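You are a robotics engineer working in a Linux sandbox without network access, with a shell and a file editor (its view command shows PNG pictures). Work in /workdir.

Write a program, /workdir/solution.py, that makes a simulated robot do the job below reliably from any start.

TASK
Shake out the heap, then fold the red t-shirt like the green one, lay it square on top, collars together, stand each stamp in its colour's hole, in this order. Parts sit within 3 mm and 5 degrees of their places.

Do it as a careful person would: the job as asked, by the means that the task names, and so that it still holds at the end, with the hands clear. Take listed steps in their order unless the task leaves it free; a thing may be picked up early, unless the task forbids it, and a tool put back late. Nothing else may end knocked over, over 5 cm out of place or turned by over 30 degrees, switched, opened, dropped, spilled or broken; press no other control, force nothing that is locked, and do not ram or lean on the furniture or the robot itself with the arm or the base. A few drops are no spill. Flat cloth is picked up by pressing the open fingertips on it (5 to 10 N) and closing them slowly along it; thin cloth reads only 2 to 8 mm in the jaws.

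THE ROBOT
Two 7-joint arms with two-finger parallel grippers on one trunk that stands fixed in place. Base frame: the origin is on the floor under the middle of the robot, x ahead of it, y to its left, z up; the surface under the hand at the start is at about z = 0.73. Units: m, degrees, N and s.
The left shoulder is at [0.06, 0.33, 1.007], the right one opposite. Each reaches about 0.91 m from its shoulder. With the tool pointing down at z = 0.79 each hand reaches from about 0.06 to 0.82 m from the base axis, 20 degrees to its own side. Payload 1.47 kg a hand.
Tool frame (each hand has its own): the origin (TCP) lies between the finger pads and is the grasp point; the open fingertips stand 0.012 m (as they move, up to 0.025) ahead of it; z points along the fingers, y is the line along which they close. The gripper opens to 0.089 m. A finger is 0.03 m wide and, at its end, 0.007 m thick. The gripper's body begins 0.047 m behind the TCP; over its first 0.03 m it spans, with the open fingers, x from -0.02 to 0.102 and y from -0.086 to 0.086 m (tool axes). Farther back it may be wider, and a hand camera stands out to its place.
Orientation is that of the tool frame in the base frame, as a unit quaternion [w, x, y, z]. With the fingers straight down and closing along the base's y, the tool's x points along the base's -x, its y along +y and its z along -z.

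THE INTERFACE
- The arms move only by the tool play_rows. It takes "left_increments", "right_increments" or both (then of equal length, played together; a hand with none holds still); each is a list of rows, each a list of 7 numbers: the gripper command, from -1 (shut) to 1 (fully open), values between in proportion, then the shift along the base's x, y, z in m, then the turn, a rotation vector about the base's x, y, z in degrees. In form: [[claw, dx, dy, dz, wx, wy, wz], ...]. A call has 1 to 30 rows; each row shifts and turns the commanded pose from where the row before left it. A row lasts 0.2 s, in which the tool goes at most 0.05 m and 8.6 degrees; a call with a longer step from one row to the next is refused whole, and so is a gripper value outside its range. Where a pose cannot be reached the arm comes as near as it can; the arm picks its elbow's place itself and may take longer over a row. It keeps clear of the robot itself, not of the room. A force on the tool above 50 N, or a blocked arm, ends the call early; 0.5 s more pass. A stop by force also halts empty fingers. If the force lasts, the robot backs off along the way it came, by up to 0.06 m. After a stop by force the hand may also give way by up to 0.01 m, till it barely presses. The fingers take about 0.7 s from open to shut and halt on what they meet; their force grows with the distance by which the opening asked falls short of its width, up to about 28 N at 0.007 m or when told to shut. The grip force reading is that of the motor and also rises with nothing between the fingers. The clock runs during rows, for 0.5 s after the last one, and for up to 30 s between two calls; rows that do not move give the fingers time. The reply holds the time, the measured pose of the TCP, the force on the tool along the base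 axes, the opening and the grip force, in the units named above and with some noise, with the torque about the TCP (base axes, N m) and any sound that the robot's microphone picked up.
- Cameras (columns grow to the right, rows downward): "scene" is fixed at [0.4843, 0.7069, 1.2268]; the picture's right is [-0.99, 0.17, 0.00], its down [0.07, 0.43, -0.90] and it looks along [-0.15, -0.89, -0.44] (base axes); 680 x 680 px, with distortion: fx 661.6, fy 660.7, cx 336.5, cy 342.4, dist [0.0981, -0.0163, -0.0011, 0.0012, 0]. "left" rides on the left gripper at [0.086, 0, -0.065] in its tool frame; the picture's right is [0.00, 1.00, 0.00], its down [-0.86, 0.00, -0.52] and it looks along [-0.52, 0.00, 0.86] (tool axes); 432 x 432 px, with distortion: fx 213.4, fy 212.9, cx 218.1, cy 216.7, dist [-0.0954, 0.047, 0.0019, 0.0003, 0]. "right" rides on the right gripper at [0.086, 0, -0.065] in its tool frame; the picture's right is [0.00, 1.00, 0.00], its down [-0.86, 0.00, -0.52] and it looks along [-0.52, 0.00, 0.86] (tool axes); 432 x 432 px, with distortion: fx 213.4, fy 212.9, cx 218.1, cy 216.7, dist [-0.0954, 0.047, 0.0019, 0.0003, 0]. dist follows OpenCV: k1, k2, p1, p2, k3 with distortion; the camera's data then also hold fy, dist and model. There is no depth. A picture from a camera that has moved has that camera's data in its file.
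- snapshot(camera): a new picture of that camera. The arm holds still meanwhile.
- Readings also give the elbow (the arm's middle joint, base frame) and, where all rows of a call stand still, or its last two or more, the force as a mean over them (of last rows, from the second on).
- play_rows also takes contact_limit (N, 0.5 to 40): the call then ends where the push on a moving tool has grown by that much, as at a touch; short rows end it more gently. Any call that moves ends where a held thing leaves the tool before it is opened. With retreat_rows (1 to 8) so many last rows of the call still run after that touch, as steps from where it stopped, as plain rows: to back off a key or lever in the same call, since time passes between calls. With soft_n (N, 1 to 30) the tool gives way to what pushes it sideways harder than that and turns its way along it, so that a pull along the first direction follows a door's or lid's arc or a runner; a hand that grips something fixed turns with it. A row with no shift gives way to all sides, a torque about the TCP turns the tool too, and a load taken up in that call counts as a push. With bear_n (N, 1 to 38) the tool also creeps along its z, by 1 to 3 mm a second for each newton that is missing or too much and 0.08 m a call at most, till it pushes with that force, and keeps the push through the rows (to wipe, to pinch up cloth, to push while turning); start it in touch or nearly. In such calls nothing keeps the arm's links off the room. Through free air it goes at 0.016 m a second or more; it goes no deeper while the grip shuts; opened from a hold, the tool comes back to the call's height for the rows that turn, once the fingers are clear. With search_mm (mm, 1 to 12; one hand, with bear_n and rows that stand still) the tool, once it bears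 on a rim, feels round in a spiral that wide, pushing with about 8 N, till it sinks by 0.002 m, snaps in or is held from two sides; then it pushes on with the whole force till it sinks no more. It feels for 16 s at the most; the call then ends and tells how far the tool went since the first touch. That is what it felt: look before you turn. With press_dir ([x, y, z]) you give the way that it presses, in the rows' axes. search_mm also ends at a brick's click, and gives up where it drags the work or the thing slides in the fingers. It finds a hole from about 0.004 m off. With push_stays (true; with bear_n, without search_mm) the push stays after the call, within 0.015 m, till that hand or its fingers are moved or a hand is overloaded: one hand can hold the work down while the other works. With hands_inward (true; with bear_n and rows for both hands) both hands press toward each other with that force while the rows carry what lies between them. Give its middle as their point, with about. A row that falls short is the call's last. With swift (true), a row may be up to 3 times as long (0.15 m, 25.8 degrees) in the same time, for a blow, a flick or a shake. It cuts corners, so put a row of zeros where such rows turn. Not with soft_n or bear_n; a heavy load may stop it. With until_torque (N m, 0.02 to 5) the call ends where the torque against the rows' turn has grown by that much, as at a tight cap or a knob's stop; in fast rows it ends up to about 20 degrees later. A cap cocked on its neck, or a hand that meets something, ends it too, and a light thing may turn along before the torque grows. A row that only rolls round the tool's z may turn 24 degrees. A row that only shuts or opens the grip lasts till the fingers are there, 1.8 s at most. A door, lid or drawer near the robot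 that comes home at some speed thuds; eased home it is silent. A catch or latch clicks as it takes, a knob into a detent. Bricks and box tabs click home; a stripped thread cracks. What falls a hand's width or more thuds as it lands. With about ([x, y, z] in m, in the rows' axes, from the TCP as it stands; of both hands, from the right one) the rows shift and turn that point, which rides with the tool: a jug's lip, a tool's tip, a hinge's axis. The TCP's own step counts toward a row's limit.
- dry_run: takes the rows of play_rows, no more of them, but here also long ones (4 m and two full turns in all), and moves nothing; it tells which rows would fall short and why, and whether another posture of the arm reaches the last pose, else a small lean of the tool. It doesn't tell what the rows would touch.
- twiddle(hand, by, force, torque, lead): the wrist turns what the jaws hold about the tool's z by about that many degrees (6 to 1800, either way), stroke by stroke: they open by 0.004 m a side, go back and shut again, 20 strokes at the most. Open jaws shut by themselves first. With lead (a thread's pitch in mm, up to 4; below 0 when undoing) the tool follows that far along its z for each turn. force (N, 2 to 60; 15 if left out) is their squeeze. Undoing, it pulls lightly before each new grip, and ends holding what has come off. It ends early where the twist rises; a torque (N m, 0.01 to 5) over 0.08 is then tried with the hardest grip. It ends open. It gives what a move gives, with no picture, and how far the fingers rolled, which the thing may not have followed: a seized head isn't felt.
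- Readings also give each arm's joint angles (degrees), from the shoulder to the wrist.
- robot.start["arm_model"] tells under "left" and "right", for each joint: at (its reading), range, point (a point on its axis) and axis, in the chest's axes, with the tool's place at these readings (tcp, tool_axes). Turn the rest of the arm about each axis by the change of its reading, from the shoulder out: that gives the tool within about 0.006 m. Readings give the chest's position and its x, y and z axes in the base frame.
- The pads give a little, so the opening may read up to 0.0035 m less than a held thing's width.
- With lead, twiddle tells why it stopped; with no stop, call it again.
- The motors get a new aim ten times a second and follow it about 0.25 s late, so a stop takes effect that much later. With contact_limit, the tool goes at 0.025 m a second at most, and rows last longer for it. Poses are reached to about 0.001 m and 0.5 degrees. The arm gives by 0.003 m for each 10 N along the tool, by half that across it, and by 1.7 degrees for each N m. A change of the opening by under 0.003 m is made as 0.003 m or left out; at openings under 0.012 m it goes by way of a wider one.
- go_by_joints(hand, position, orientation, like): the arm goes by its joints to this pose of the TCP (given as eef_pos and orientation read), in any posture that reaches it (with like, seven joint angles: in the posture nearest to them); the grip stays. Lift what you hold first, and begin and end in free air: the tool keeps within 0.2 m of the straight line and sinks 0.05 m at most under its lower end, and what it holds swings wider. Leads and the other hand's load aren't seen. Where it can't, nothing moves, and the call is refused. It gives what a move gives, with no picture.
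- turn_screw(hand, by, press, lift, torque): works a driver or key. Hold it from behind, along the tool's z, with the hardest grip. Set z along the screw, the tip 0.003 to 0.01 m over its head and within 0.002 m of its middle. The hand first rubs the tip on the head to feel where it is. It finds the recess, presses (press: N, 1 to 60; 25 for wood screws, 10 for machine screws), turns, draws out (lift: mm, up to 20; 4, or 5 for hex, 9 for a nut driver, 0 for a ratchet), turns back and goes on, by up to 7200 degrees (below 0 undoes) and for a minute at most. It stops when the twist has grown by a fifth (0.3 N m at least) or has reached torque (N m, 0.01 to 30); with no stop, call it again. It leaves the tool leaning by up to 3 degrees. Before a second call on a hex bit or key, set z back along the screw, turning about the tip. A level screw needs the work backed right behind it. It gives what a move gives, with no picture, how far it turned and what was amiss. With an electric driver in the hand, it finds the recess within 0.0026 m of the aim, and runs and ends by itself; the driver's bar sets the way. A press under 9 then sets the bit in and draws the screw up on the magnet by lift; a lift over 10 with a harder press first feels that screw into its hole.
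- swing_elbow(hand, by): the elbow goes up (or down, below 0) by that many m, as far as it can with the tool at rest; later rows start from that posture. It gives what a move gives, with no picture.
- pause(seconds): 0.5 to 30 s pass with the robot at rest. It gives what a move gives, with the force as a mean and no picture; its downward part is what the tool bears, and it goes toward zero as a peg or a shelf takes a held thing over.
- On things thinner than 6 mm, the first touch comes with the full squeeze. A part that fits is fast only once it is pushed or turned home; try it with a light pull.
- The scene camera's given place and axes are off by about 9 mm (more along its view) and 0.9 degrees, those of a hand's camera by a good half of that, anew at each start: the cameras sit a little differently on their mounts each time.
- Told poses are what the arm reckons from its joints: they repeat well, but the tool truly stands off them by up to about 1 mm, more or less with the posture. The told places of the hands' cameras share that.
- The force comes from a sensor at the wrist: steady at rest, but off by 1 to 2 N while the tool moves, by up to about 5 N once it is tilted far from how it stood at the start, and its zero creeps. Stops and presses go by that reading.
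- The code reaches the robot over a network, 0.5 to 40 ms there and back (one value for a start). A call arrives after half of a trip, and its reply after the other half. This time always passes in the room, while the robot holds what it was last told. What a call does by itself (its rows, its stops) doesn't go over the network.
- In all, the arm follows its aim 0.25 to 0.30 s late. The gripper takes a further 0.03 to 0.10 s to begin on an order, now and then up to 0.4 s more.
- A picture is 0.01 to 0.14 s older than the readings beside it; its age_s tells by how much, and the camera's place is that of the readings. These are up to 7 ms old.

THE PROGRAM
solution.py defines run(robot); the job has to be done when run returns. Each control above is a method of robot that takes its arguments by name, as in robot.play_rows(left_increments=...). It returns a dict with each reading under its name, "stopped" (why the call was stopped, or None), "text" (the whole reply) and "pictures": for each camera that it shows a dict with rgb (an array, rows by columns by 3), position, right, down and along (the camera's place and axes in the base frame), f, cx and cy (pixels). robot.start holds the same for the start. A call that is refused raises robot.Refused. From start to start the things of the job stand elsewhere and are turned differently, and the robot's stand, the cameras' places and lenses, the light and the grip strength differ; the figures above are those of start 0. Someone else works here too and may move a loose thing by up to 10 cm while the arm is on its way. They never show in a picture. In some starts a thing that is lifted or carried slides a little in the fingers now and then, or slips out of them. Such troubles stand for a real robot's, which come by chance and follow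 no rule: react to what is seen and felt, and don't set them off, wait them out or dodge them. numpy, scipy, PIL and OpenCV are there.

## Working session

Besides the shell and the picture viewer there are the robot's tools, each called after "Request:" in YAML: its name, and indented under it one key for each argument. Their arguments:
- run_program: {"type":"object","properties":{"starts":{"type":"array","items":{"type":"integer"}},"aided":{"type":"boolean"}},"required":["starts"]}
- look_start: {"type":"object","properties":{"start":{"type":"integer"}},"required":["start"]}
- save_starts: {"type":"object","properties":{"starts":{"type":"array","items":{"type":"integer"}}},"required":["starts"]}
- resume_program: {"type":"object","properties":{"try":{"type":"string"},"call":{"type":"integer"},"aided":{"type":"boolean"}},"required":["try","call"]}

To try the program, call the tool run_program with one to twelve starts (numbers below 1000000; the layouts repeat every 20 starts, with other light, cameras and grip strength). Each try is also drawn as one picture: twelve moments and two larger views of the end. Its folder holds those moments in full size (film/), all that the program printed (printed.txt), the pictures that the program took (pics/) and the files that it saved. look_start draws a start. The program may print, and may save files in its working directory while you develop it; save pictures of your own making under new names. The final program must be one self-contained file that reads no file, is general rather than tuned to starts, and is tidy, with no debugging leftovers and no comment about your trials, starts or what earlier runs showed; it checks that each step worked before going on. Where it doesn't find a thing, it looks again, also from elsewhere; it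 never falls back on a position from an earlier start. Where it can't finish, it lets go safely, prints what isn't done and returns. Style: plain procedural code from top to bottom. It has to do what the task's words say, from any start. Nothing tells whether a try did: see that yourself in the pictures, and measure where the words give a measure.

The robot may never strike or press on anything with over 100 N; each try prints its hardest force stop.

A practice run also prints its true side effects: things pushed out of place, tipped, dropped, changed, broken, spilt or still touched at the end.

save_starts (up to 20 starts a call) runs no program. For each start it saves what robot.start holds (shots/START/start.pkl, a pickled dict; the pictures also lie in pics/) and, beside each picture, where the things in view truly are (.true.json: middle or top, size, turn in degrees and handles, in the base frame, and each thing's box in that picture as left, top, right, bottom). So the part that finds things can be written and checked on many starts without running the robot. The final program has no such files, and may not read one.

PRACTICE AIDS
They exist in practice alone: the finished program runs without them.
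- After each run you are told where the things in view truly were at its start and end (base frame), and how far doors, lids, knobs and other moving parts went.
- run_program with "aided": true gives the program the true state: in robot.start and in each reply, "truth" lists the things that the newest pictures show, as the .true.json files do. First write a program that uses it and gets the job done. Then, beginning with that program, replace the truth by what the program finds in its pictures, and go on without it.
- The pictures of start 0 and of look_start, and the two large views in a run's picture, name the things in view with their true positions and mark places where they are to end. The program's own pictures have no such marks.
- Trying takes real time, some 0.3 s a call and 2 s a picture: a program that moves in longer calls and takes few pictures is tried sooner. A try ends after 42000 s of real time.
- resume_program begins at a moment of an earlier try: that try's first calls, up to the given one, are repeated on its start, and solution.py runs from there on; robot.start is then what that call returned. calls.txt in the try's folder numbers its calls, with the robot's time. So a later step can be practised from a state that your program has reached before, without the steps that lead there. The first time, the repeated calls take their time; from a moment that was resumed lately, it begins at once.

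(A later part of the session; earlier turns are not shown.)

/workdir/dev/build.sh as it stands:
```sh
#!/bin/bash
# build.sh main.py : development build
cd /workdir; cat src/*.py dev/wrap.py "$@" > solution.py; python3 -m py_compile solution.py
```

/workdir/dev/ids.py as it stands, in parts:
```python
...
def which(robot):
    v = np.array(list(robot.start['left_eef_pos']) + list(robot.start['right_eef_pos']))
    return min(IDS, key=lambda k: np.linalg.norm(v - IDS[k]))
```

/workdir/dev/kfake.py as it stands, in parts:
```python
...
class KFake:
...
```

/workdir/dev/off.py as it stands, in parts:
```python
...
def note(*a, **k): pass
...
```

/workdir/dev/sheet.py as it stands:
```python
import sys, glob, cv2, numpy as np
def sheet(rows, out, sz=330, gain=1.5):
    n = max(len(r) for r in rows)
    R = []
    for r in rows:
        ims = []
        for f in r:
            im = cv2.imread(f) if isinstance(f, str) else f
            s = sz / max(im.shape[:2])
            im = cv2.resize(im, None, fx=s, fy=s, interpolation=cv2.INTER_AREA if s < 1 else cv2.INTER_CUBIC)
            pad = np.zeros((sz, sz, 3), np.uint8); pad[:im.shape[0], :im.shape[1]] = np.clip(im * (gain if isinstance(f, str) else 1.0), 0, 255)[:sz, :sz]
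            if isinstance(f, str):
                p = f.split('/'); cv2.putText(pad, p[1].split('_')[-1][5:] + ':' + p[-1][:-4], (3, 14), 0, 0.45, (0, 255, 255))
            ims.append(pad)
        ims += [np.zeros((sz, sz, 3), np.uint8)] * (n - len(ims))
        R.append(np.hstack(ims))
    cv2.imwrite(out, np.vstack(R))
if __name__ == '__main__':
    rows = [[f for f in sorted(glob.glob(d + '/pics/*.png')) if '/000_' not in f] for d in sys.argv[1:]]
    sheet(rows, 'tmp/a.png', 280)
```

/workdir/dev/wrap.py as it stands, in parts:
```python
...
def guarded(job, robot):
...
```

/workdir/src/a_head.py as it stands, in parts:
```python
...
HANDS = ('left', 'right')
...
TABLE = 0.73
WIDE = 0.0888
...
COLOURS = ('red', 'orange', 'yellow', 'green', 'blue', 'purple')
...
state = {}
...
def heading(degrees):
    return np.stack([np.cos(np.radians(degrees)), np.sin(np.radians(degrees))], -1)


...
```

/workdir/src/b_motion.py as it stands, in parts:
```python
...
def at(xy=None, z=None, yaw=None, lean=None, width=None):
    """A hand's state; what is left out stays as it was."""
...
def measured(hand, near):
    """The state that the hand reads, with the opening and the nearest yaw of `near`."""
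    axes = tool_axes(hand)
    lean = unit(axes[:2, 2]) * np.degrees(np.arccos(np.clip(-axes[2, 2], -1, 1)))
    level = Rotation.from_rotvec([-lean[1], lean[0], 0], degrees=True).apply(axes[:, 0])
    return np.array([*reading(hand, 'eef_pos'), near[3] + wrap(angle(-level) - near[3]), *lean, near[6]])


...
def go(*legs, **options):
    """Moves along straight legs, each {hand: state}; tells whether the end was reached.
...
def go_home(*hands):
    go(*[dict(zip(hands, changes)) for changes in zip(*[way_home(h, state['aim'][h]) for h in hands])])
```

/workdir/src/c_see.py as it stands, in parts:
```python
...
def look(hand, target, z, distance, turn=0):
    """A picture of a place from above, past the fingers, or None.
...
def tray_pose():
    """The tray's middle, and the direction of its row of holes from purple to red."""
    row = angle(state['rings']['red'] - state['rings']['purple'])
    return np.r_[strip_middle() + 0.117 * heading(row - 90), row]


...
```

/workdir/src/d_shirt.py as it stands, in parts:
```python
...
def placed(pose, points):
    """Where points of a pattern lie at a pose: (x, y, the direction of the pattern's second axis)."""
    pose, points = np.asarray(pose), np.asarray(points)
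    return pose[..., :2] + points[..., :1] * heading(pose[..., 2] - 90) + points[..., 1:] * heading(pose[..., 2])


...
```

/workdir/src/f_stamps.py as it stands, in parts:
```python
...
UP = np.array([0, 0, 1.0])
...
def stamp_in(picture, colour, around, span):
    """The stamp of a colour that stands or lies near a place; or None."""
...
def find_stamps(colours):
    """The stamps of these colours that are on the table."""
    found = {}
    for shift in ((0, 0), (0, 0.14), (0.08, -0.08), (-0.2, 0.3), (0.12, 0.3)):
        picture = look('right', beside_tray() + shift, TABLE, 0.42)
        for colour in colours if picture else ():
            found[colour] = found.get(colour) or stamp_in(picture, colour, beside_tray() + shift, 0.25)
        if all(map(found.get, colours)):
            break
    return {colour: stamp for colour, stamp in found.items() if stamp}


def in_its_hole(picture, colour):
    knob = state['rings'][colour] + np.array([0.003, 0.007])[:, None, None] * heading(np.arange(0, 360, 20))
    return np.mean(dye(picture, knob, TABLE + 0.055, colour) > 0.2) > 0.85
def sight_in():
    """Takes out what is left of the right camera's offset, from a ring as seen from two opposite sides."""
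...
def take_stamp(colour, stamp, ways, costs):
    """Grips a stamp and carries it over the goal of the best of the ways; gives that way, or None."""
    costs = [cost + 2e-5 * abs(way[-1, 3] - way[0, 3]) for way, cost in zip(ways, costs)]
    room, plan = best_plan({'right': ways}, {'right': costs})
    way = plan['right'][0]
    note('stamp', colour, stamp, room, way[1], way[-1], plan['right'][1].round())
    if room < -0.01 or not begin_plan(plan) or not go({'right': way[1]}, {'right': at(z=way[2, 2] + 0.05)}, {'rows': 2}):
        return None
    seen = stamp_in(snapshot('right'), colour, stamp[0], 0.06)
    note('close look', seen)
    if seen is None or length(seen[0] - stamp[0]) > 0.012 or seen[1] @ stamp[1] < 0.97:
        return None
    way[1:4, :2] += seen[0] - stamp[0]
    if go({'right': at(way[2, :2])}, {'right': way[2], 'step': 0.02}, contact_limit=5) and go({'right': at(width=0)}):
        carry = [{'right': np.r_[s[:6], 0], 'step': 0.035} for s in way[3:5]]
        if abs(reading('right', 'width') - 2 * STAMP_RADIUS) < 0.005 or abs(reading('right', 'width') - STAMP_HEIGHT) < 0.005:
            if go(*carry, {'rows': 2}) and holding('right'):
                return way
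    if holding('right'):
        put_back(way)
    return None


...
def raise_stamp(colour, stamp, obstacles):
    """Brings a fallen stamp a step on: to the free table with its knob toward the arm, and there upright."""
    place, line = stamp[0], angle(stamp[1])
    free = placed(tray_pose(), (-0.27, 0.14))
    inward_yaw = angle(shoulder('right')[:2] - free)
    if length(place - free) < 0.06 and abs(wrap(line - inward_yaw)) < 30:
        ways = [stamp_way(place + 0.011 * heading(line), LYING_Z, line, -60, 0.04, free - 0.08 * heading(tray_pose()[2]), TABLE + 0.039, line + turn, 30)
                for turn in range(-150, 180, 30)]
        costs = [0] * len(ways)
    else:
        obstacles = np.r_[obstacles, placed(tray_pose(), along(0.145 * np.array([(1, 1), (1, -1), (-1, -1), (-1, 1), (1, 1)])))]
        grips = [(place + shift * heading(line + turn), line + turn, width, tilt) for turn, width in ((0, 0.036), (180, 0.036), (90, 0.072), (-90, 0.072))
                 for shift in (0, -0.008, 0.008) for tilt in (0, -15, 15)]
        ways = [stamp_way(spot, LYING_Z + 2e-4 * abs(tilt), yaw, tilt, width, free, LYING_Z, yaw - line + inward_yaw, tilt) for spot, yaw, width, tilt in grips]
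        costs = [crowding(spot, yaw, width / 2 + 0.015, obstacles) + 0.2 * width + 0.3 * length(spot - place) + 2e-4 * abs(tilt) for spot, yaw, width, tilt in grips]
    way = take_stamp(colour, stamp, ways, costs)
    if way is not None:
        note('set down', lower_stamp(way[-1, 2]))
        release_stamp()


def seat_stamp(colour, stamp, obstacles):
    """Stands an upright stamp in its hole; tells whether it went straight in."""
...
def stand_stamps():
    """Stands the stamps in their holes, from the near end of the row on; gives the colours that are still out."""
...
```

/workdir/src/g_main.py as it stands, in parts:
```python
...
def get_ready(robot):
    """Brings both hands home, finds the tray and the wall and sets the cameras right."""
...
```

```bash
cd /workdir && python3 - <<'E'
s=open('/workdir/src/f_stamps.py').read()
s=s.replace('''        if all(map(found.get, colours)):
            break
    return {colour: stamp for colour, stamp in found.items() if stamp}
''','''        if all(map(found.get, colours)):
            break
    for colour, stamp in found.items():
        picture = stamp and not stamp[1][2] and look('right', stamp[0], TABLE, 0.2)
        found[colour] = picture and stamp_in(picture, colour, stamp[0], 0.06) or stamp
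    return {colour: stamp for colour, stamp in found.items() if stamp}
''')
s=s.replace("or seen[1] @ stamp[1] < 0.97:","or abs(seen[1] @ stamp[1]) < 0.97:")
open('/workdir/src/f_stamps.py','w').write(s)
E
cat > dev/m_stamps.py <<'E'
_take = take_stamp
DROPS = {2: 'blue', 4: 'yellow', 6: 'purple', 7: 'red', 9: 'green', 10: 'orange', 12: 'blue', 14: 'green'}
def take_stamp(colour, stamp, ways, costs):
    way = _take(colour, stamp, ways, costs)
    if way is not None and DROPS.get(state['lane']) == colour and not state.get('dropped'):
        state['dropped'] = True
        note('TEST DROP')
        xy = way[3, :2] * 0.7 + way[4, :2] * 0.3 if state['lane'] % 4 else np.array([0.62, way[4, 1] + 0.07])
        go({'right': at(xy, None, None, (10, 12))})
        go({'right': at(width=0.05)}, {'rows': 4})
        return None
    return way
def job(robot):
    state['lane'] = which(robot)
    if get_ready(robot):
        print('missing', stand_stamps())
def run(robot):
    guarded(job, robot)
E
dev/build.sh dev/ids.py dev/m_stamps.py && cat > tmp/s7.py <<'E'
import sys; sys.path[:0]=['dev','tmp']
import off
from off import *
from kfake import KFake
off.note=lambda *a: print('  *',*a)
r=KFake(0); state.update(robot=r,reply=r.start,mount={h:np.zeros(6) for h in HANDS},white={},wall=-0.484,tries=[])
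state['aim']={h: measured(h, at(yaw=0, width=WIDE)) for h in HANDS}
state['rings']={c:np.array([0.482-0.0462*k,-0.128]) for k,c in enumerate(COLOURS)}
go_home(*HANDS)
off.ring_near=lambda p,g:np.array(g)
off.stamp_in=lambda p,c,a,s:cur
off.shows=lambda *a:np.ones(3)
r.width=lambda h:max(r.w[h],0.022)
sight_in()
free = placed(tray_pose(), (-0.27, 0.14)); print(free)
for cur in [(np.array([.62,-.3]),np.r_[heading(a),0]) for a in (0,90,180,-50)]+[(free,np.r_[heading(215),0]),(free,np.r_[heading(235),0])]:
    t=time.time(); raise_stamp('red',cur,np.zeros((0,2))); go_home('right'); print(time.time()-t)
cur=(free - 0.08 * heading(tray_pose()[2]),UP)
t=time.time();seat_stamp('purple',cur,np.zeros((0,2))); print(time.time()-t)
E
python3 tmp/s7.py
```

```text
  * sight in 0.006222270617233419 [array([ 0.3896, -0.128 ]), array([ 0.3896, -0.128 ])]
[0.5065 0.025 ]
  * stamp red (array([ 0.62, -0.3 ]), array([1., 0., 0.])) 0.05665123418318291 [  0.62   -0.3     0.86  180.     15.     -0.      0.036] [  0.5065   0.025    0.757   38.4998 -11.7392  -9.3377   0.036 ] [-101.  -47.   68.   90.   45.  106.  -27.]
  * close look (array([ 0.62, -0.3 ]), array([1., 0., 0.]))
  * set down -0.008000000000000007
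0.49382495880126953
  * stamp red (array([ 0.62, -0.3 ]), array([0., 1., 0.])) 0.03579567149774605 [ 0.62  -0.3    0.86  90.     0.     0.     0.036] [  0.5065   0.025    0.757  218.4998  -0.      -0.       0.036 ] [-101.  -47.   68.   90.   45.  106.   63.]
  * close look (array([ 0.62, -0.3 ]), array([0., 1., 0.]))
  * set down -0.008000000000000007
0.40937328338623047
  * stamp red (array([ 0.62, -0.3 ]), array([-1.,  0.,  0.])) 0.04422944269459603 [  0.62   -0.3     0.86  180.     -0.      0.      0.036] [  0.5065   0.025    0.757  218.4998  -0.      -0.       0.036 ] [-101.  -47.   68.   90.   45.  106.  -27.]
  * close look (array([ 0.62, -0.3 ]), array([-1.,  0.,  0.]))
  * set down -0.008000000000000007
0.380237340927124
  * stamp red (array([ 0.62, -0.3 ]), array([ 0.6428, -0.766 ,  0.    ])) 0.04408836367423552 [  0.62   -0.3     0.86  130.     -0.      0.      0.036] [ 0.5065  0.025   0.757  38.4998  0.      0.      0.036 ] [-93. -33.  74.  92.  32.  97.  33.]
  * close look (array([ 0.62, -0.3 ]), array([ 0.6428, -0.766 ,  0.    ]))
  * set down -0.008000000000000007
0.380143404006958
  * stamp red (array([0.5065, 0.025 ]), array([-0.8192, -0.5736,  0.    ])) -0.007178984569633062 [   0.4975    0.0187    0.86   -145.       49.1491   34.4146    0.04  ] [   0.4265    0.025     0.769  -205.      -27.1892   12.6785    0.04  ] [-101.  -47.   68.   90.   45.  106.  -62.]
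  * close look (array([0.5065, 0.025 ]), array([-0.8192, -0.5736,  0.    ]))
  * set down -0.008000000000000007
0.21395206451416016
  * stamp red (array([0.5065, 0.025 ]), array([-0.5736, -0.8192,  0.    ])) 0.04099113136415326 [   0.5002    0.016     0.86   -125.       34.4146   49.1491    0.04  ] [   0.4265    0.025     0.769  -215.      -24.5746   17.2073    0.04  ] [-93. -33.  74.  92.  32.  97. -72.]
  * close look (array([0.5065, 0.025 ]), array([-0.5736, -0.8192,  0.    ]))
  * set down -0.008000000000000007
0.19493532180786133
  * stamp purple (array([0.4265, 0.025 ]), array([0., 0., 1.])) 0.03810144922539807 [  0.4265   0.025    0.86   195.     -23.1822  -6.2117   0.044 ] [  0.251  -0.128   0.786 180.    -24.      0.      0.044] [-93. -33.  74.  92.  32.  97. -32.]
  * close look (array([0.4265, 0.025 ]), array([0., 0., 1.]))
  * hole [ 0.251 -0.128] [ 0.251 -0.128]
  * off [0. 0.]
  * depth -0.008000000000000007
1.9616150856018066
```

```bash
cd /workdir && sed -i "s/inward_yaw = angle(shoulder('right')\[:2\] - free)/inward_yaw = angle(shoulder('right')[:2] - free) + 25/" src/f_stamps.py && dev/build.sh dev/ids.py dev/m_stamps.py && python3 tmp/s7.py | tail -12 | cut -c1-200
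```

```text
  * set down -0.008000000000000007
0.20731759071350098
  * stamp red (array([0.5065, 0.025 ]), array([-0.5736, -0.8192,  0.    ])) 0.04099113136415326 [   0.5002    0.016     0.86   -125.       34.4146   49.1491    0.04  ] [   0.4265    0.025     0.769  -
  * close look (array([0.5065, 0.025 ]), array([-0.5736, -0.8192,  0.    ]))
  * set down -0.008000000000000007
0.20926523208618164
  * stamp purple (array([0.4265, 0.025 ]), array([0., 0., 1.])) 0.03810144922539807 [  0.4265   0.025    0.86   195.     -23.1822  -6.2117   0.044 ] [  0.251  -0.128   0.786 180.    -24.      0.      
  * close look (array([0.4265, 0.025 ]), array([0., 0., 1.]))
  * hole [ 0.251 -0.128] [ 0.251 -0.128]
  * off [0. 0.]
  * depth -0.008000000000000007
2.002065658569336
```

Request:
run_program:
  starts: [22,24,26,27,29,30,32,34,53,8,21,23]
  aided: true

```text
start 22: the program ran to its end; ended at 351 s after 190 calls; force stops 0; side effects: none; picture: runs/010_start22/film.png
truly, at the start (base frame, m): red t-shirt middle [0.431, 0.154, 0.758], its own corners (two of the hem, then the upper outer ends) [[0.489, 0.124, 0.732], [0.478, 0.215, 0.732], [0.454, 0.248, 0.731], [0.458, 0.065, 0.731]], the middle of its top edge [0.337, 0.194, 0.732], 20% lying open; red peg stamp middle [0.644, -0.242, 0.758], turned -57.0 degrees; orange peg stamp middle [0.686, -0.157, 0.758], turned -102.0 degrees; yellow peg stamp middle [0.659, -0.292, 0.758], turned -124.0 degrees; green peg stamp middle [0.598, -0.227, 0.758], turned -54.0 degrees; blue peg stamp middle [0.578, -0.345, 0.758], turned -60.0 degrees; purple peg stamp middle [0.608, -0.128, 0.758], turned -67.0 degrees; folded green t-shirt middle [0.367, -0.268, 0.744], turned -91.0 degrees; gift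 tray middle [0.367, -0.245, 0.742], turned -90.0 degrees
truly, at the end (base frame, m): red t-shirt middle [0.431, 0.154, 0.758], its own corners (two of the hem, then the upper outer ends) [[0.489, 0.124, 0.732], [0.478, 0.215, 0.732], [0.454, 0.248, 0.731], [0.458, 0.065, 0.731]], the middle of its top edge [0.337, 0.194, 0.732], 20% lying open; red peg stamp middle [0.484, -0.126, 0.762], turned -57.0 degrees; orange peg stamp middle [0.438, -0.126, 0.762], turned -117.0 degrees; yellow peg stamp middle [0.419, 0.042, 0.758], turned -110.0 degrees; green peg stamp middle [0.346, -0.125, 0.762], turned -69.0 degrees; blue peg stamp middle [0.3, -0.125, 0.762], turned -102.0 degrees; purple peg stamp middle [0.254, -0.125, 0.762], turned -112.0 degrees; folded green t-shirt middle [0.368, -0.266, 0.744], turned -92.0 degrees; gift tray middle [0.368, -0.243, 0.742], turned -90.0 degrees
missing []

start 24: the program ran to its end; ended at 207 s after 94 calls; force stops 0; side effects: none; picture: runs/010_start24/film.png
truly, at the start (base frame, m): red t-shirt middle [0.432, 0.164, 0.758], its own corners (two of the hem, then the upper outer ends) [[0.492, 0.191, 0.732], [0.413, 0.238, 0.732], [0.373, 0.239, 0.731], [0.519, 0.129, 0.731]], the middle of its top edge [0.343, 0.115, 0.732], 20% lying open; red peg stamp middle [0.636, -0.302, 0.758], turned -106.0 degrees; orange peg stamp middle [0.608, -0.185, 0.758], turned -75.0 degrees; yellow peg stamp middle [0.623, -0.356, 0.758], turned -76.0 degrees; green peg stamp middle [0.58, -0.127, 0.758], turned -65.0 degrees; blue peg stamp middle [0.579, -0.309, 0.758], turned -61.0 degrees; purple peg stamp middle [0.684, -0.109, 0.758], turned -106.0 degrees; folded green t-shirt middle [0.367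, -0.268, 0.744], turned -91.0 degrees; gift tray middle [0.367, -0.245, 0.742], turned -90.0 degrees
truly, at the end (base frame, m): red t-shirt middle [0.432, 0.164, 0.758], its own corners (two of the hem, then the upper outer ends) [[0.492, 0.191, 0.732], [0.413, 0.238, 0.732], [0.373, 0.239, 0.731], [0.519, 0.129, 0.731]], the middle of its top edge [0.343, 0.115, 0.732], 20% lying open; red peg stamp middle [0.636, -0.302, 0.758], turned -106.0 degrees; orange peg stamp middle [0.608, -0.185, 0.758], turned -75.0 degrees; yellow peg stamp middle [0.623, -0.356, 0.758], turned -76.0 degrees; green peg stamp middle [0.58, -0.127, 0.758], turned -65.0 degrees; blue peg stamp middle [0.579, -0.309, 0.758], turned -61.0 degrees; purple peg stamp middle [0.684, -0.109, 0.758], turned -106.0 degrees; folded green t-shirt middle [0.367, -0.268, 0.744], turned -91.0 degrees; gift tray middle [0.367, -0.245, 0.742], turned -90.0 degrees

start 26: the program ran to its end; ended at 430 s after 242 calls; force stops 0; side effects: none; picture: runs/010_start26/film.png
truly, at the start (base frame, m): red t-shirt middle [0.413, 0.166, 0.758], its own corners (two of the hem, then the upper outer ends) [[0.356, 0.199, 0.732], [0.364, 0.107, 0.732], [0.387, 0.074, 0.731], [0.39, 0.256, 0.731]], the middle of its top edge [0.505, 0.122, 0.732], 20% lying open; red peg stamp middle [0.667, -0.193, 0.758], turned -106.0 degrees; orange peg stamp middle [0.581, -0.105, 0.758], turned -109.0 degrees; yellow peg stamp middle [0.623, -0.354, 0.758], turned -78.0 degrees; green peg stamp middle [0.642, -0.127, 0.758], turned -74.0 degrees; blue peg stamp middle [0.581, -0.297, 0.758], turned -112.0 degrees; purple peg stamp middle [0.543, -0.234, 0.758], turned -88.0 degrees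; folded green t-shirt middle [0.367, -0.268, 0.744], turned -91.0 degrees; gift tray middle [0.367, -0.245, 0.742], turned -90.0 degrees
truly, at the end (base frame, m): red t-shirt middle [0.413, 0.166, 0.758], its own corners (two of the hem, then the upper outer ends) [[0.356, 0.199, 0.732], [0.364, 0.107, 0.732], [0.387, 0.074, 0.731], [0.39, 0.256, 0.731]], the middle of its top edge [0.505, 0.122, 0.732], 20% lying open; red peg stamp middle [0.485, -0.123, 0.762], turned -105.0 degrees; orange peg stamp middle [0.439, -0.123, 0.762], turned -109.0 degrees; yellow peg stamp middle [0.392, -0.123, 0.762], turned -93.0 degrees; green peg stamp middle [0.347, -0.123, 0.762], turned -120.0 degrees; blue peg stamp middle [0.302, -0.123, 0.762], turned -36.0 degrees; purple peg stamp middle [0.255, -0.123, 0.762], turned -146.0 degrees; folded green t-shirt middle [0.37, -0.264, 0.744], turned -92.0 degrees; gift tray middle [0.37, -0.241, 0.742], turned -90.0 degrees
missing []

start 27: the program ran to its end; ended at 320 s after 176 calls; force stops 0; side effects: none; picture: runs/010_start27/film.png
truly, at the start (base frame, m): red t-shirt middle [0.431, 0.166, 0.758], its own corners (two of the hem, then the upper outer ends) [[0.484, 0.204, 0.732], [0.398, 0.235, 0.732], [0.358, 0.228, 0.731], [0.523, 0.15, 0.731]], the middle of its top edge [0.353, 0.1, 0.732], 21% lying open; red peg stamp middle [0.677, -0.247, 0.758], turned -53.0 degrees; orange peg stamp middle [0.597, -0.192, 0.758], turned -81.0 degrees; yellow peg stamp middle [0.675, -0.404, 0.758], turned -92.0 degrees; green peg stamp middle [0.639, -0.139, 0.758], turned -73.0 degrees; blue peg stamp middle [0.599, -0.241, 0.758], turned -107.0 degrees; purple peg stamp middle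 [0.552, -0.252, 0.758], turned -68.0 degrees; folded green t-shirt middle [0.367, -0.268, 0.744], turned -91.0 degrees; gift tray middle [0.367, -0.245, 0.742], turned -90.0 degrees
truly, at the end (base frame, m): red t-shirt middle [0.431, 0.166, 0.758], its own corners (two of the hem, then the upper outer ends) [[0.484, 0.204, 0.732], [0.398, 0.235, 0.732], [0.358, 0.228, 0.731], [0.523, 0.15, 0.731]], the middle of its top edge [0.353, 0.1, 0.732], 21% lying open; red peg stamp middle [0.484, -0.126, 0.762], turned -53.0 degrees; orange peg stamp middle [0.438, -0.126, 0.762], turned -96.0 degrees; yellow peg stamp middle [0.391, -0.126, 0.762], turned -148.0 degrees; green peg stamp middle [0.347, -0.126, 0.762], turned -122.0 degrees; blue peg stamp middle [0.3, -0.126, 0.762], turned -167.0 degrees; purple peg stamp middle [0.254, -0.126, 0.762], turned -113.0 degrees; folded green t-shirt middle [0.369, -0.267, 0.744], turned -92.0 degrees; gift tray middle [0.368, -0.243, 0.742], turned -90.0 degrees
missing []

start 29: the program ran to its end; ended at 819 s after 501 calls; force stops 0; side effects: none; picture: runs/010_start29/film.png
truly, at the start (base frame, m): red t-shirt middle [0.429, 0.168, 0.758], its own corners (two of the hem, then the upper outer ends) [[0.464, 0.223, 0.732], [0.373, 0.221, 0.732], [0.338, 0.2, 0.731], [0.52, 0.187, 0.731]], the middle of its top edge [0.38, 0.079, 0.732], 20% lying open; red peg stamp middle [0.649, -0.256, 0.758], turned -62.0 degrees; orange peg stamp middle [0.613, -0.182, 0.758], turned -95.0 degrees; yellow peg stamp middle [0.549, -0.263, 0.758], turned -68.0 degrees; green peg stamp middle [0.602, -0.138, 0.758], turned -70.0 degrees; blue peg stamp middle [0.659, -0.38, 0.758], turned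 -50.0 degrees; purple peg stamp middle [0.561, -0.19, 0.758], turned -109.0 degrees; folded green t-shirt middle [0.367, -0.268, 0.744], turned -91.0 degrees; gift tray middle [0.367, -0.245, 0.742], turned -90.0 degrees
truly, at the end (base frame, m): red t-shirt middle [0.429, 0.168, 0.758], its own corners (two of the hem, then the upper outer ends) [[0.464, 0.223, 0.732], [0.373, 0.221, 0.732], [0.338, 0.2, 0.731], [0.52, 0.187, 0.731]], the middle of its top edge [0.38, 0.079, 0.732], 20% lying open; red peg stamp middle [0.654, -0.239, 0.758], turned -56.0 degrees; orange peg stamp middle [0.438, -0.125, 0.762], turned -110.0 degrees; yellow peg stamp middle [0.392, -0.125, 0.762], turned -83.0 degrees; green peg stamp middle [0.481, -0.145, 0.763], turned -67.0 degrees; blue peg stamp middle [0.3, -0.125, 0.762], turned -95.0 degrees; purple peg stamp middle [0.254, -0.125, 0.762], turned -154.0 degrees; folded green t-shirt middle [0.368, -0.266, 0.744], turned -92.0 degrees; gift tray middle [0.368, -0.242, 0.742], turned -90.0 degrees
missing ['green', 'red']

start 30: the program ran to its end; ended at 139 s after 86 calls; force stops 0; side effects: none; picture: runs/010_start30/film.png
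truly, at the start (base frame, m): red t-shirt middle [0.414, 0.167, 0.758], its own corners (two of the hem, then the upper outer ends) [[0.358, 0.202, 0.732], [0.361, 0.111, 0.732], [0.382, 0.076, 0.731], [0.395, 0.258, 0.731]], the middle of its top edge [0.503, 0.118, 0.732], 20% lying open; red peg stamp middle [0.613, -0.223, 0.758], turned -87.0 degrees; orange peg stamp middle [0.685, -0.152, 0.758], turned -106.0 degrees; yellow peg stamp middle [0.673, -0.377, 0.758], turned -90.0 degrees; green peg stamp middle [0.63, -0.156, 0.758], turned -74.0 degrees; blue peg stamp middle [0.55, -0.313, 0.758], turned -58.0 degrees; purple peg stamp middle [0.571, -0.189, 0.758], turned -102.0 degrees; folded green t-shirt middle [0.367, -0.268, 0.744], turned -91.0 degrees; gift tray middle [0.367, -0.245, 0.742], turned -90.0 degrees
truly, at the end (base frame, m): red t-shirt middle [0.414, 0.167, 0.758], its own corners (two of the hem, then the upper outer ends) [[0.358, 0.202, 0.732], [0.361, 0.111, 0.732], [0.382, 0.076, 0.731], [0.395, 0.258, 0.731]], the middle of its top edge [0.503, 0.118, 0.732], 20% lying open; red peg stamp middle [0.613, -0.223, 0.758], turned -87.0 degrees; orange peg stamp middle [0.685, -0.152, 0.758], turned -106.0 degrees; yellow peg stamp middle [0.673, -0.377, 0.758], turned -90.0 degrees; green peg stamp middle [0.63, -0.156, 0.758], turned -74.0 degrees; blue peg stamp middle [0.55, -0.313, 0.758], turned -58.0 degrees; purple peg stamp middle [0.571, -0.189, 0.758], turned -102.0 degrees; folded green t-shirt middle [0.367, -0.268, 0.744], turned -91.0 degrees; gift tray middle [0.367, -0.245, 0.742], turned -90.0 degrees

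start 32: the program ran to its end; ended at 302 s after 164 calls; force stops 0; side effects: none; picture: runs/010_start32/film.png
truly, at the start (base frame, m): red t-shirt middle [0.43, 0.153, 0.758], its own corners (two of the hem, then the upper outer ends) [[0.484, 0.116, 0.732], [0.485, 0.207, 0.732], [0.465, 0.243, 0.731], [0.445, 0.061, 0.731]], the middle of its top edge [0.343, 0.205, 0.732], 20% lying open; red peg stamp middle [0.651, -0.224, 0.758], turned -119.0 degrees; orange peg stamp middle [0.603, -0.155, 0.758], turned -61.0 degrees; yellow peg stamp middle [0.683, -0.353, 0.758], turned -71.0 degrees; green peg stamp middle [0.547, -0.098, 0.758], turned -79.0 degrees; blue peg stamp middle [0.564, -0.372, 0.758], turned -112.0 degrees; purple peg stamp middle [0.645, -0.11, 0.758], turned -95.0 degrees; folded green t-shirt middle [0.367, -0.268, 0.744], turned -91.0 degrees; gift tray middle [0.367, -0.245, 0.742], turned -90.0 degrees
truly, at the end (base frame, m): red t-shirt middle [0.43, 0.153, 0.758], its own corners (two of the hem, then the upper outer ends) [[0.484, 0.116, 0.732], [0.485, 0.207, 0.732], [0.465, 0.243, 0.731], [0.445, 0.061, 0.731]], the middle of its top edge [0.343, 0.205, 0.732], 20% lying open; red peg stamp middle [0.487, -0.135, 0.762], turned -120.0 degrees; orange peg stamp middle [0.441, -0.135, 0.762], turned -60.0 degrees; yellow peg stamp middle [0.395, -0.135, 0.762], turned -86.0 degrees; green peg stamp middle [0.349, -0.134, 0.762], turned -108.0 degrees; blue peg stamp middle [0.303, -0.134, 0.762], turned -157.0 degrees; purple peg stamp middle [0.257, -0.134, 0.762], turned -35.0 degrees; folded green t-shirt middle [0.372, -0.274, 0.744], turned -92.0 degrees; gift tray middle [0.371,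 -0.251, 0.742], turned -90.0 degrees
missing []

start 34: the program ran to its end; ended at 752 s after 447 calls; force stops 0; side effects: none; picture: runs/010_start34/film.png
truly, at the start (base frame, m): red t-shirt middle [0.414, 0.168, 0.758], its own corners (two of the hem, then the upper outer ends) [[0.362, 0.207, 0.732], [0.357, 0.115, 0.732], [0.376, 0.079, 0.731], [0.403, 0.26, 0.731]], the middle of its top edge [0.499, 0.112, 0.732], 21% lying open; red peg stamp middle [0.622, -0.221, 0.758], turned -123.0 degrees; orange peg stamp middle [0.651, -0.126, 0.758], turned -73.0 degrees; yellow peg stamp middle [0.631, -0.357, 0.758], turned -102.0 degrees; green peg stamp middle [0.585, -0.165, 0.758], turned -91.0 degrees; blue peg stamp middle [0.581, -0.357, 0.758], turned -114.0 degrees; purple peg stamp middle [0.619, -0.273, 0.758], turned -104.0 degrees; folded green t-shirt middle [0.367, -0.268, 0.744], turned -91.0 degrees; gift tray middle [0.367, -0.245, 0.742], turned -90.0 degrees
truly, at the end (base frame, m): red t-shirt middle [0.414, 0.166, 0.756], its own corners (two of the hem, then the upper outer ends) [[0.362, 0.207, 0.732], [0.357, 0.115, 0.732], [0.373, 0.08, 0.731], [0.403, 0.26, 0.731]], the middle of its top edge [0.5, 0.111, 0.732], 21% lying open; red peg stamp middle [0.487, -0.126, 0.762], turned -19.0 degrees; orange peg stamp middle [0.92, -0.218, 0.741], turned -32.0 degrees; yellow peg stamp middle [0.394, -0.124, 0.762], turned -129.0 degrees; green peg stamp middle [0.349, -0.122, 0.762], turned -124.0 degrees; blue peg stamp middle [0.303, -0.122, 0.762], turned -146.0 degrees; purple peg stamp middle [0.258, -0.12, 0.762], turned -179.0 degrees; folded green t-shirt middle [0.369, -0.263, 0.744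], turned -93.0 degrees; gift tray middle [0.369, -0.24, 0.742], turned -91.0 degrees
missing ['orange']

start 53: the program ran to its end; ended at 319 s after 174 calls; force stops 0; side effects: none; picture: runs/010_start53/film.png
truly, at the start (base frame, m): red t-shirt middle [0.437, -0.047, 0.757], its own corners (two of the hem, then the upper outer ends) [[0.448, -0.047, 0.731], [0.396, -0.02, 0.731], [0.361, -0.001, 0.732], [0.519, -0.09, 0.731]], the middle of its top edge [0.388, 0.048, 0.733], 25% lying open; red peg stamp middle [0.674, -0.532, 0.758], turned -102.0 degrees; orange peg stamp middle [0.596, -0.332, 0.758], turned -73.0 degrees; yellow peg stamp middle [0.571, -0.586, 0.758], turned -121.0 degrees; green peg stamp middle [0.661, -0.432, 0.758], turned -88.0 degrees; blue peg stamp middle [0.549, -0.486, 0.758], turned -53.0 degrees; purple peg stamp middle [0.597, -0.479, 0.758], turned -76.0 degrees; folded green t-shirt middle [0.367, -0.468, 0.744], turned -91.0 degrees; gift tray middle [0.367, -0.445, 0.742], turned -90.0 degrees
truly, at the end (base frame, m): red t-shirt middle [0.437, -0.047, 0.757], its own corners (two of the hem, then the upper outer ends) [[0.448, -0.047, 0.731], [0.396, -0.02, 0.731], [0.361, -0.001, 0.732], [0.519, -0.09, 0.731]], the middle of its top edge [0.388, 0.048, 0.733], 25% lying open; red peg stamp middle [0.485, -0.325, 0.762], turned -102.0 degrees; orange peg stamp middle [0.439, -0.324, 0.762], turned -74.0 degrees; yellow peg stamp middle [0.392, -0.324, 0.762], turned 178.0 degrees; green peg stamp middle [0.347, -0.323, 0.762], turned -88.0 degrees; blue peg stamp middle [0.301, -0.323, 0.762], turned -54.0 degrees; purple peg stamp middle [0.255, -0.323, 0.762], turned -77.0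 degrees; gift tray middle [0.369, -0.441, 0.742], turned -90.0 degrees; folded green t-shirt middle [0.369, -0.465, 0.744], turned -92.0 degrees
missing []

start 8: the program ran to its end; ended at 290 s after 151 calls; force stops 0; side effects: none; picture: runs/010_start8/film.png
truly, at the start (base frame, m): red t-shirt middle [0.416, 0.151, 0.758], its own corners (two of the hem, then the upper outer ends) [[0.384, 0.094, 0.732], [0.475, 0.103, 0.732], [0.509, 0.126, 0.731], [0.326, 0.127, 0.731]], the middle of its top edge [0.459, 0.244, 0.732], 20% lying open; red peg stamp middle [0.597, -0.263, 0.758], turned -87.0 degrees; orange peg stamp middle [0.609, -0.105, 0.758], turned -119.0 degrees; yellow peg stamp middle [0.623, -0.386, 0.758], turned -82.0 degrees; green peg stamp middle [0.667, -0.226, 0.758], turned -109.0 degrees; blue peg stamp middle [0.558, -0.274, 0.758], turned -92.0 degrees; purple peg stamp middle [0.567, -0.17, 0.758], turned -63.0 degrees; folded green t-shirt middle [0.367, -0.268, 0.744], turned -91.0 degrees; gift tray middle [0.367, -0.245, 0.742], turned -90.0 degrees
truly, at the end (base frame, m): red t-shirt middle [0.416, 0.151, 0.758], its own corners (two of the hem, then the upper outer ends) [[0.384, 0.094, 0.732], [0.475, 0.103, 0.732], [0.509, 0.126, 0.731], [0.326, 0.127, 0.731]], the middle of its top edge [0.459, 0.244, 0.732], 20% lying open; red peg stamp middle [0.486, -0.13, 0.762], turned -87.0 degrees; orange peg stamp middle [0.44, -0.129, 0.762], turned -120.0 degrees; yellow peg stamp middle [0.623, -0.386, 0.758], turned -82.0 degrees; green peg stamp middle [0.347, -0.129, 0.762], turned -154.0 degrees; blue peg stamp middle [0.302, -0.129, 0.762], turned -122.0 degrees; purple peg stamp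 middle [0.255, -0.129, 0.762], turned -124.0 degrees; folded green t-shirt middle [0.37, -0.269, 0.744], turned -92.0 degrees; gift tray middle [0.37, -0.246, 0.742], turned -90.0 degrees
missing []

start 21: the program ran to its end; ended at 91 s after 62 calls; force stops 0; side effects: none; picture: runs/010_start21/film.png
truly, at the start (base frame, m): red t-shirt middle [0.419, 0.15, 0.758], its own corners (two of the hem, then the upper outer ends) [[0.406, 0.085, 0.732], [0.491, 0.122, 0.732], [0.515, 0.154, 0.731], [0.341, 0.099, 0.731]], the middle of its top edge [0.431, 0.251, 0.732], 20% lying open; red peg stamp middle [0.674, -0.138, 0.758], turned -116.0 degrees; orange peg stamp middle [0.596, -0.18, 0.758], turned -115.0 degrees; yellow peg stamp middle [0.611, -0.411, 0.758], turned -53.0 degrees; green peg stamp middle [0.647, -0.181, 0.758], turned -102.0 degrees; blue peg stamp middle [0.67, -0.327, 0.758], turned -118.0 degrees; purple peg stamp middle [0.574, -0.279, 0.758], turned -124.0 degrees; folded green t-shirt middle [0.367, -0.268, 0.744], turned -91.0 degrees; gift tray middle [0.367, -0.245, 0.742], turned -90.0 degrees
truly, at the end (base frame, m): red t-shirt middle [0.419, 0.15, 0.758], its own corners (two of the hem, then the upper outer ends) [[0.406, 0.085, 0.732], [0.491, 0.122, 0.732], [0.515, 0.154, 0.731], [0.341, 0.099, 0.731]], the middle of its top edge [0.431, 0.251, 0.732], 20% lying open; red peg stamp middle [0.674, -0.138, 0.758], turned -116.0 degrees; orange peg stamp middle [0.596, -0.18, 0.758], turned -115.0 degrees; yellow peg stamp middle [0.611, -0.411, 0.758], turned -53.0 degrees; green peg stamp middle [0.647, -0.181, 0.758], turned -102.0 degrees; blue peg stamp middle [0.67, -0.327,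 0.758], turned -118.0 degrees; purple peg stamp middle [0.574, -0.279, 0.758], turned -124.0 degrees; folded green t-shirt middle [0.367, -0.268, 0.744], turned -91.0 degrees; gift tray middle [0.367, -0.245, 0.742], turned -90.0 degrees

start 23: the program ran to its end; ended at 146 s after 86 calls; force stops 0; side effects: none; picture: runs/010_start23/film.png
truly, at the start (base frame, m): red t-shirt middle [0.426, 0.15, 0.758], its own corners (two of the hem, then the upper outer ends) [[0.455, 0.091, 0.732], [0.5, 0.171, 0.732], [0.499, 0.212, 0.731], [0.394, 0.062, 0.731]], the middle of its top edge [0.374, 0.238, 0.732], 20% lying open; red peg stamp middle [0.61, -0.21, 0.758], turned -121.0 degrees; orange peg stamp middle [0.632, -0.151, 0.758], turned -101.0 degrees; yellow peg stamp middle [0.666, -0.366, 0.758], turned -96.0 degrees; green peg stamp middle [0.634, -0.105, 0.758], turned -56.0 degrees; blue peg stamp middle [0.66, -0.217, 0.758], turned -57.0 degrees; purple peg stamp middle [0.55, -0.267, 0.758], turned -120.0 degrees; folded green t-shirt middle [0.367, -0.268, 0.744], turned -91.0 degrees; gift tray middle [0.367, -0.245, 0.742], turned -90.0 degrees
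truly, at the end (base frame, m): red t-shirt middle [0.426, 0.15, 0.758], its own corners (two of the hem, then the upper outer ends) [[0.455, 0.091, 0.732], [0.5, 0.171, 0.732], [0.499, 0.212, 0.731], [0.394, 0.062, 0.731]], the middle of its top edge [0.374, 0.238, 0.732], 20% lying open; red peg stamp middle [0.61, -0.21, 0.758], turned -121.0 degrees; orange peg stamp middle [0.632, -0.151, 0.758], turned -101.0 degrees; yellow peg stamp middle [0.666, -0.366, 0.758], turned -96.0 degrees; green peg stamp middle [0.634, -0.105, 0.758], turned -56.0 degrees; blue peg stamp middle [0.66, -0.217, 0.758], turned -57.0 degrees; purple peg stamp middle [0.55, -0.267, 0.758], turned -120.0 degrees; folded green t-shirt middle [0.367, -0.268, 0.744], turned -91.0 degrees; gift tray middle [0.367, -0.245, 0.742], turned -90.0 degrees
missing ('purple', 'blue', 'green', 'yellow', 'orange', 'red')
```

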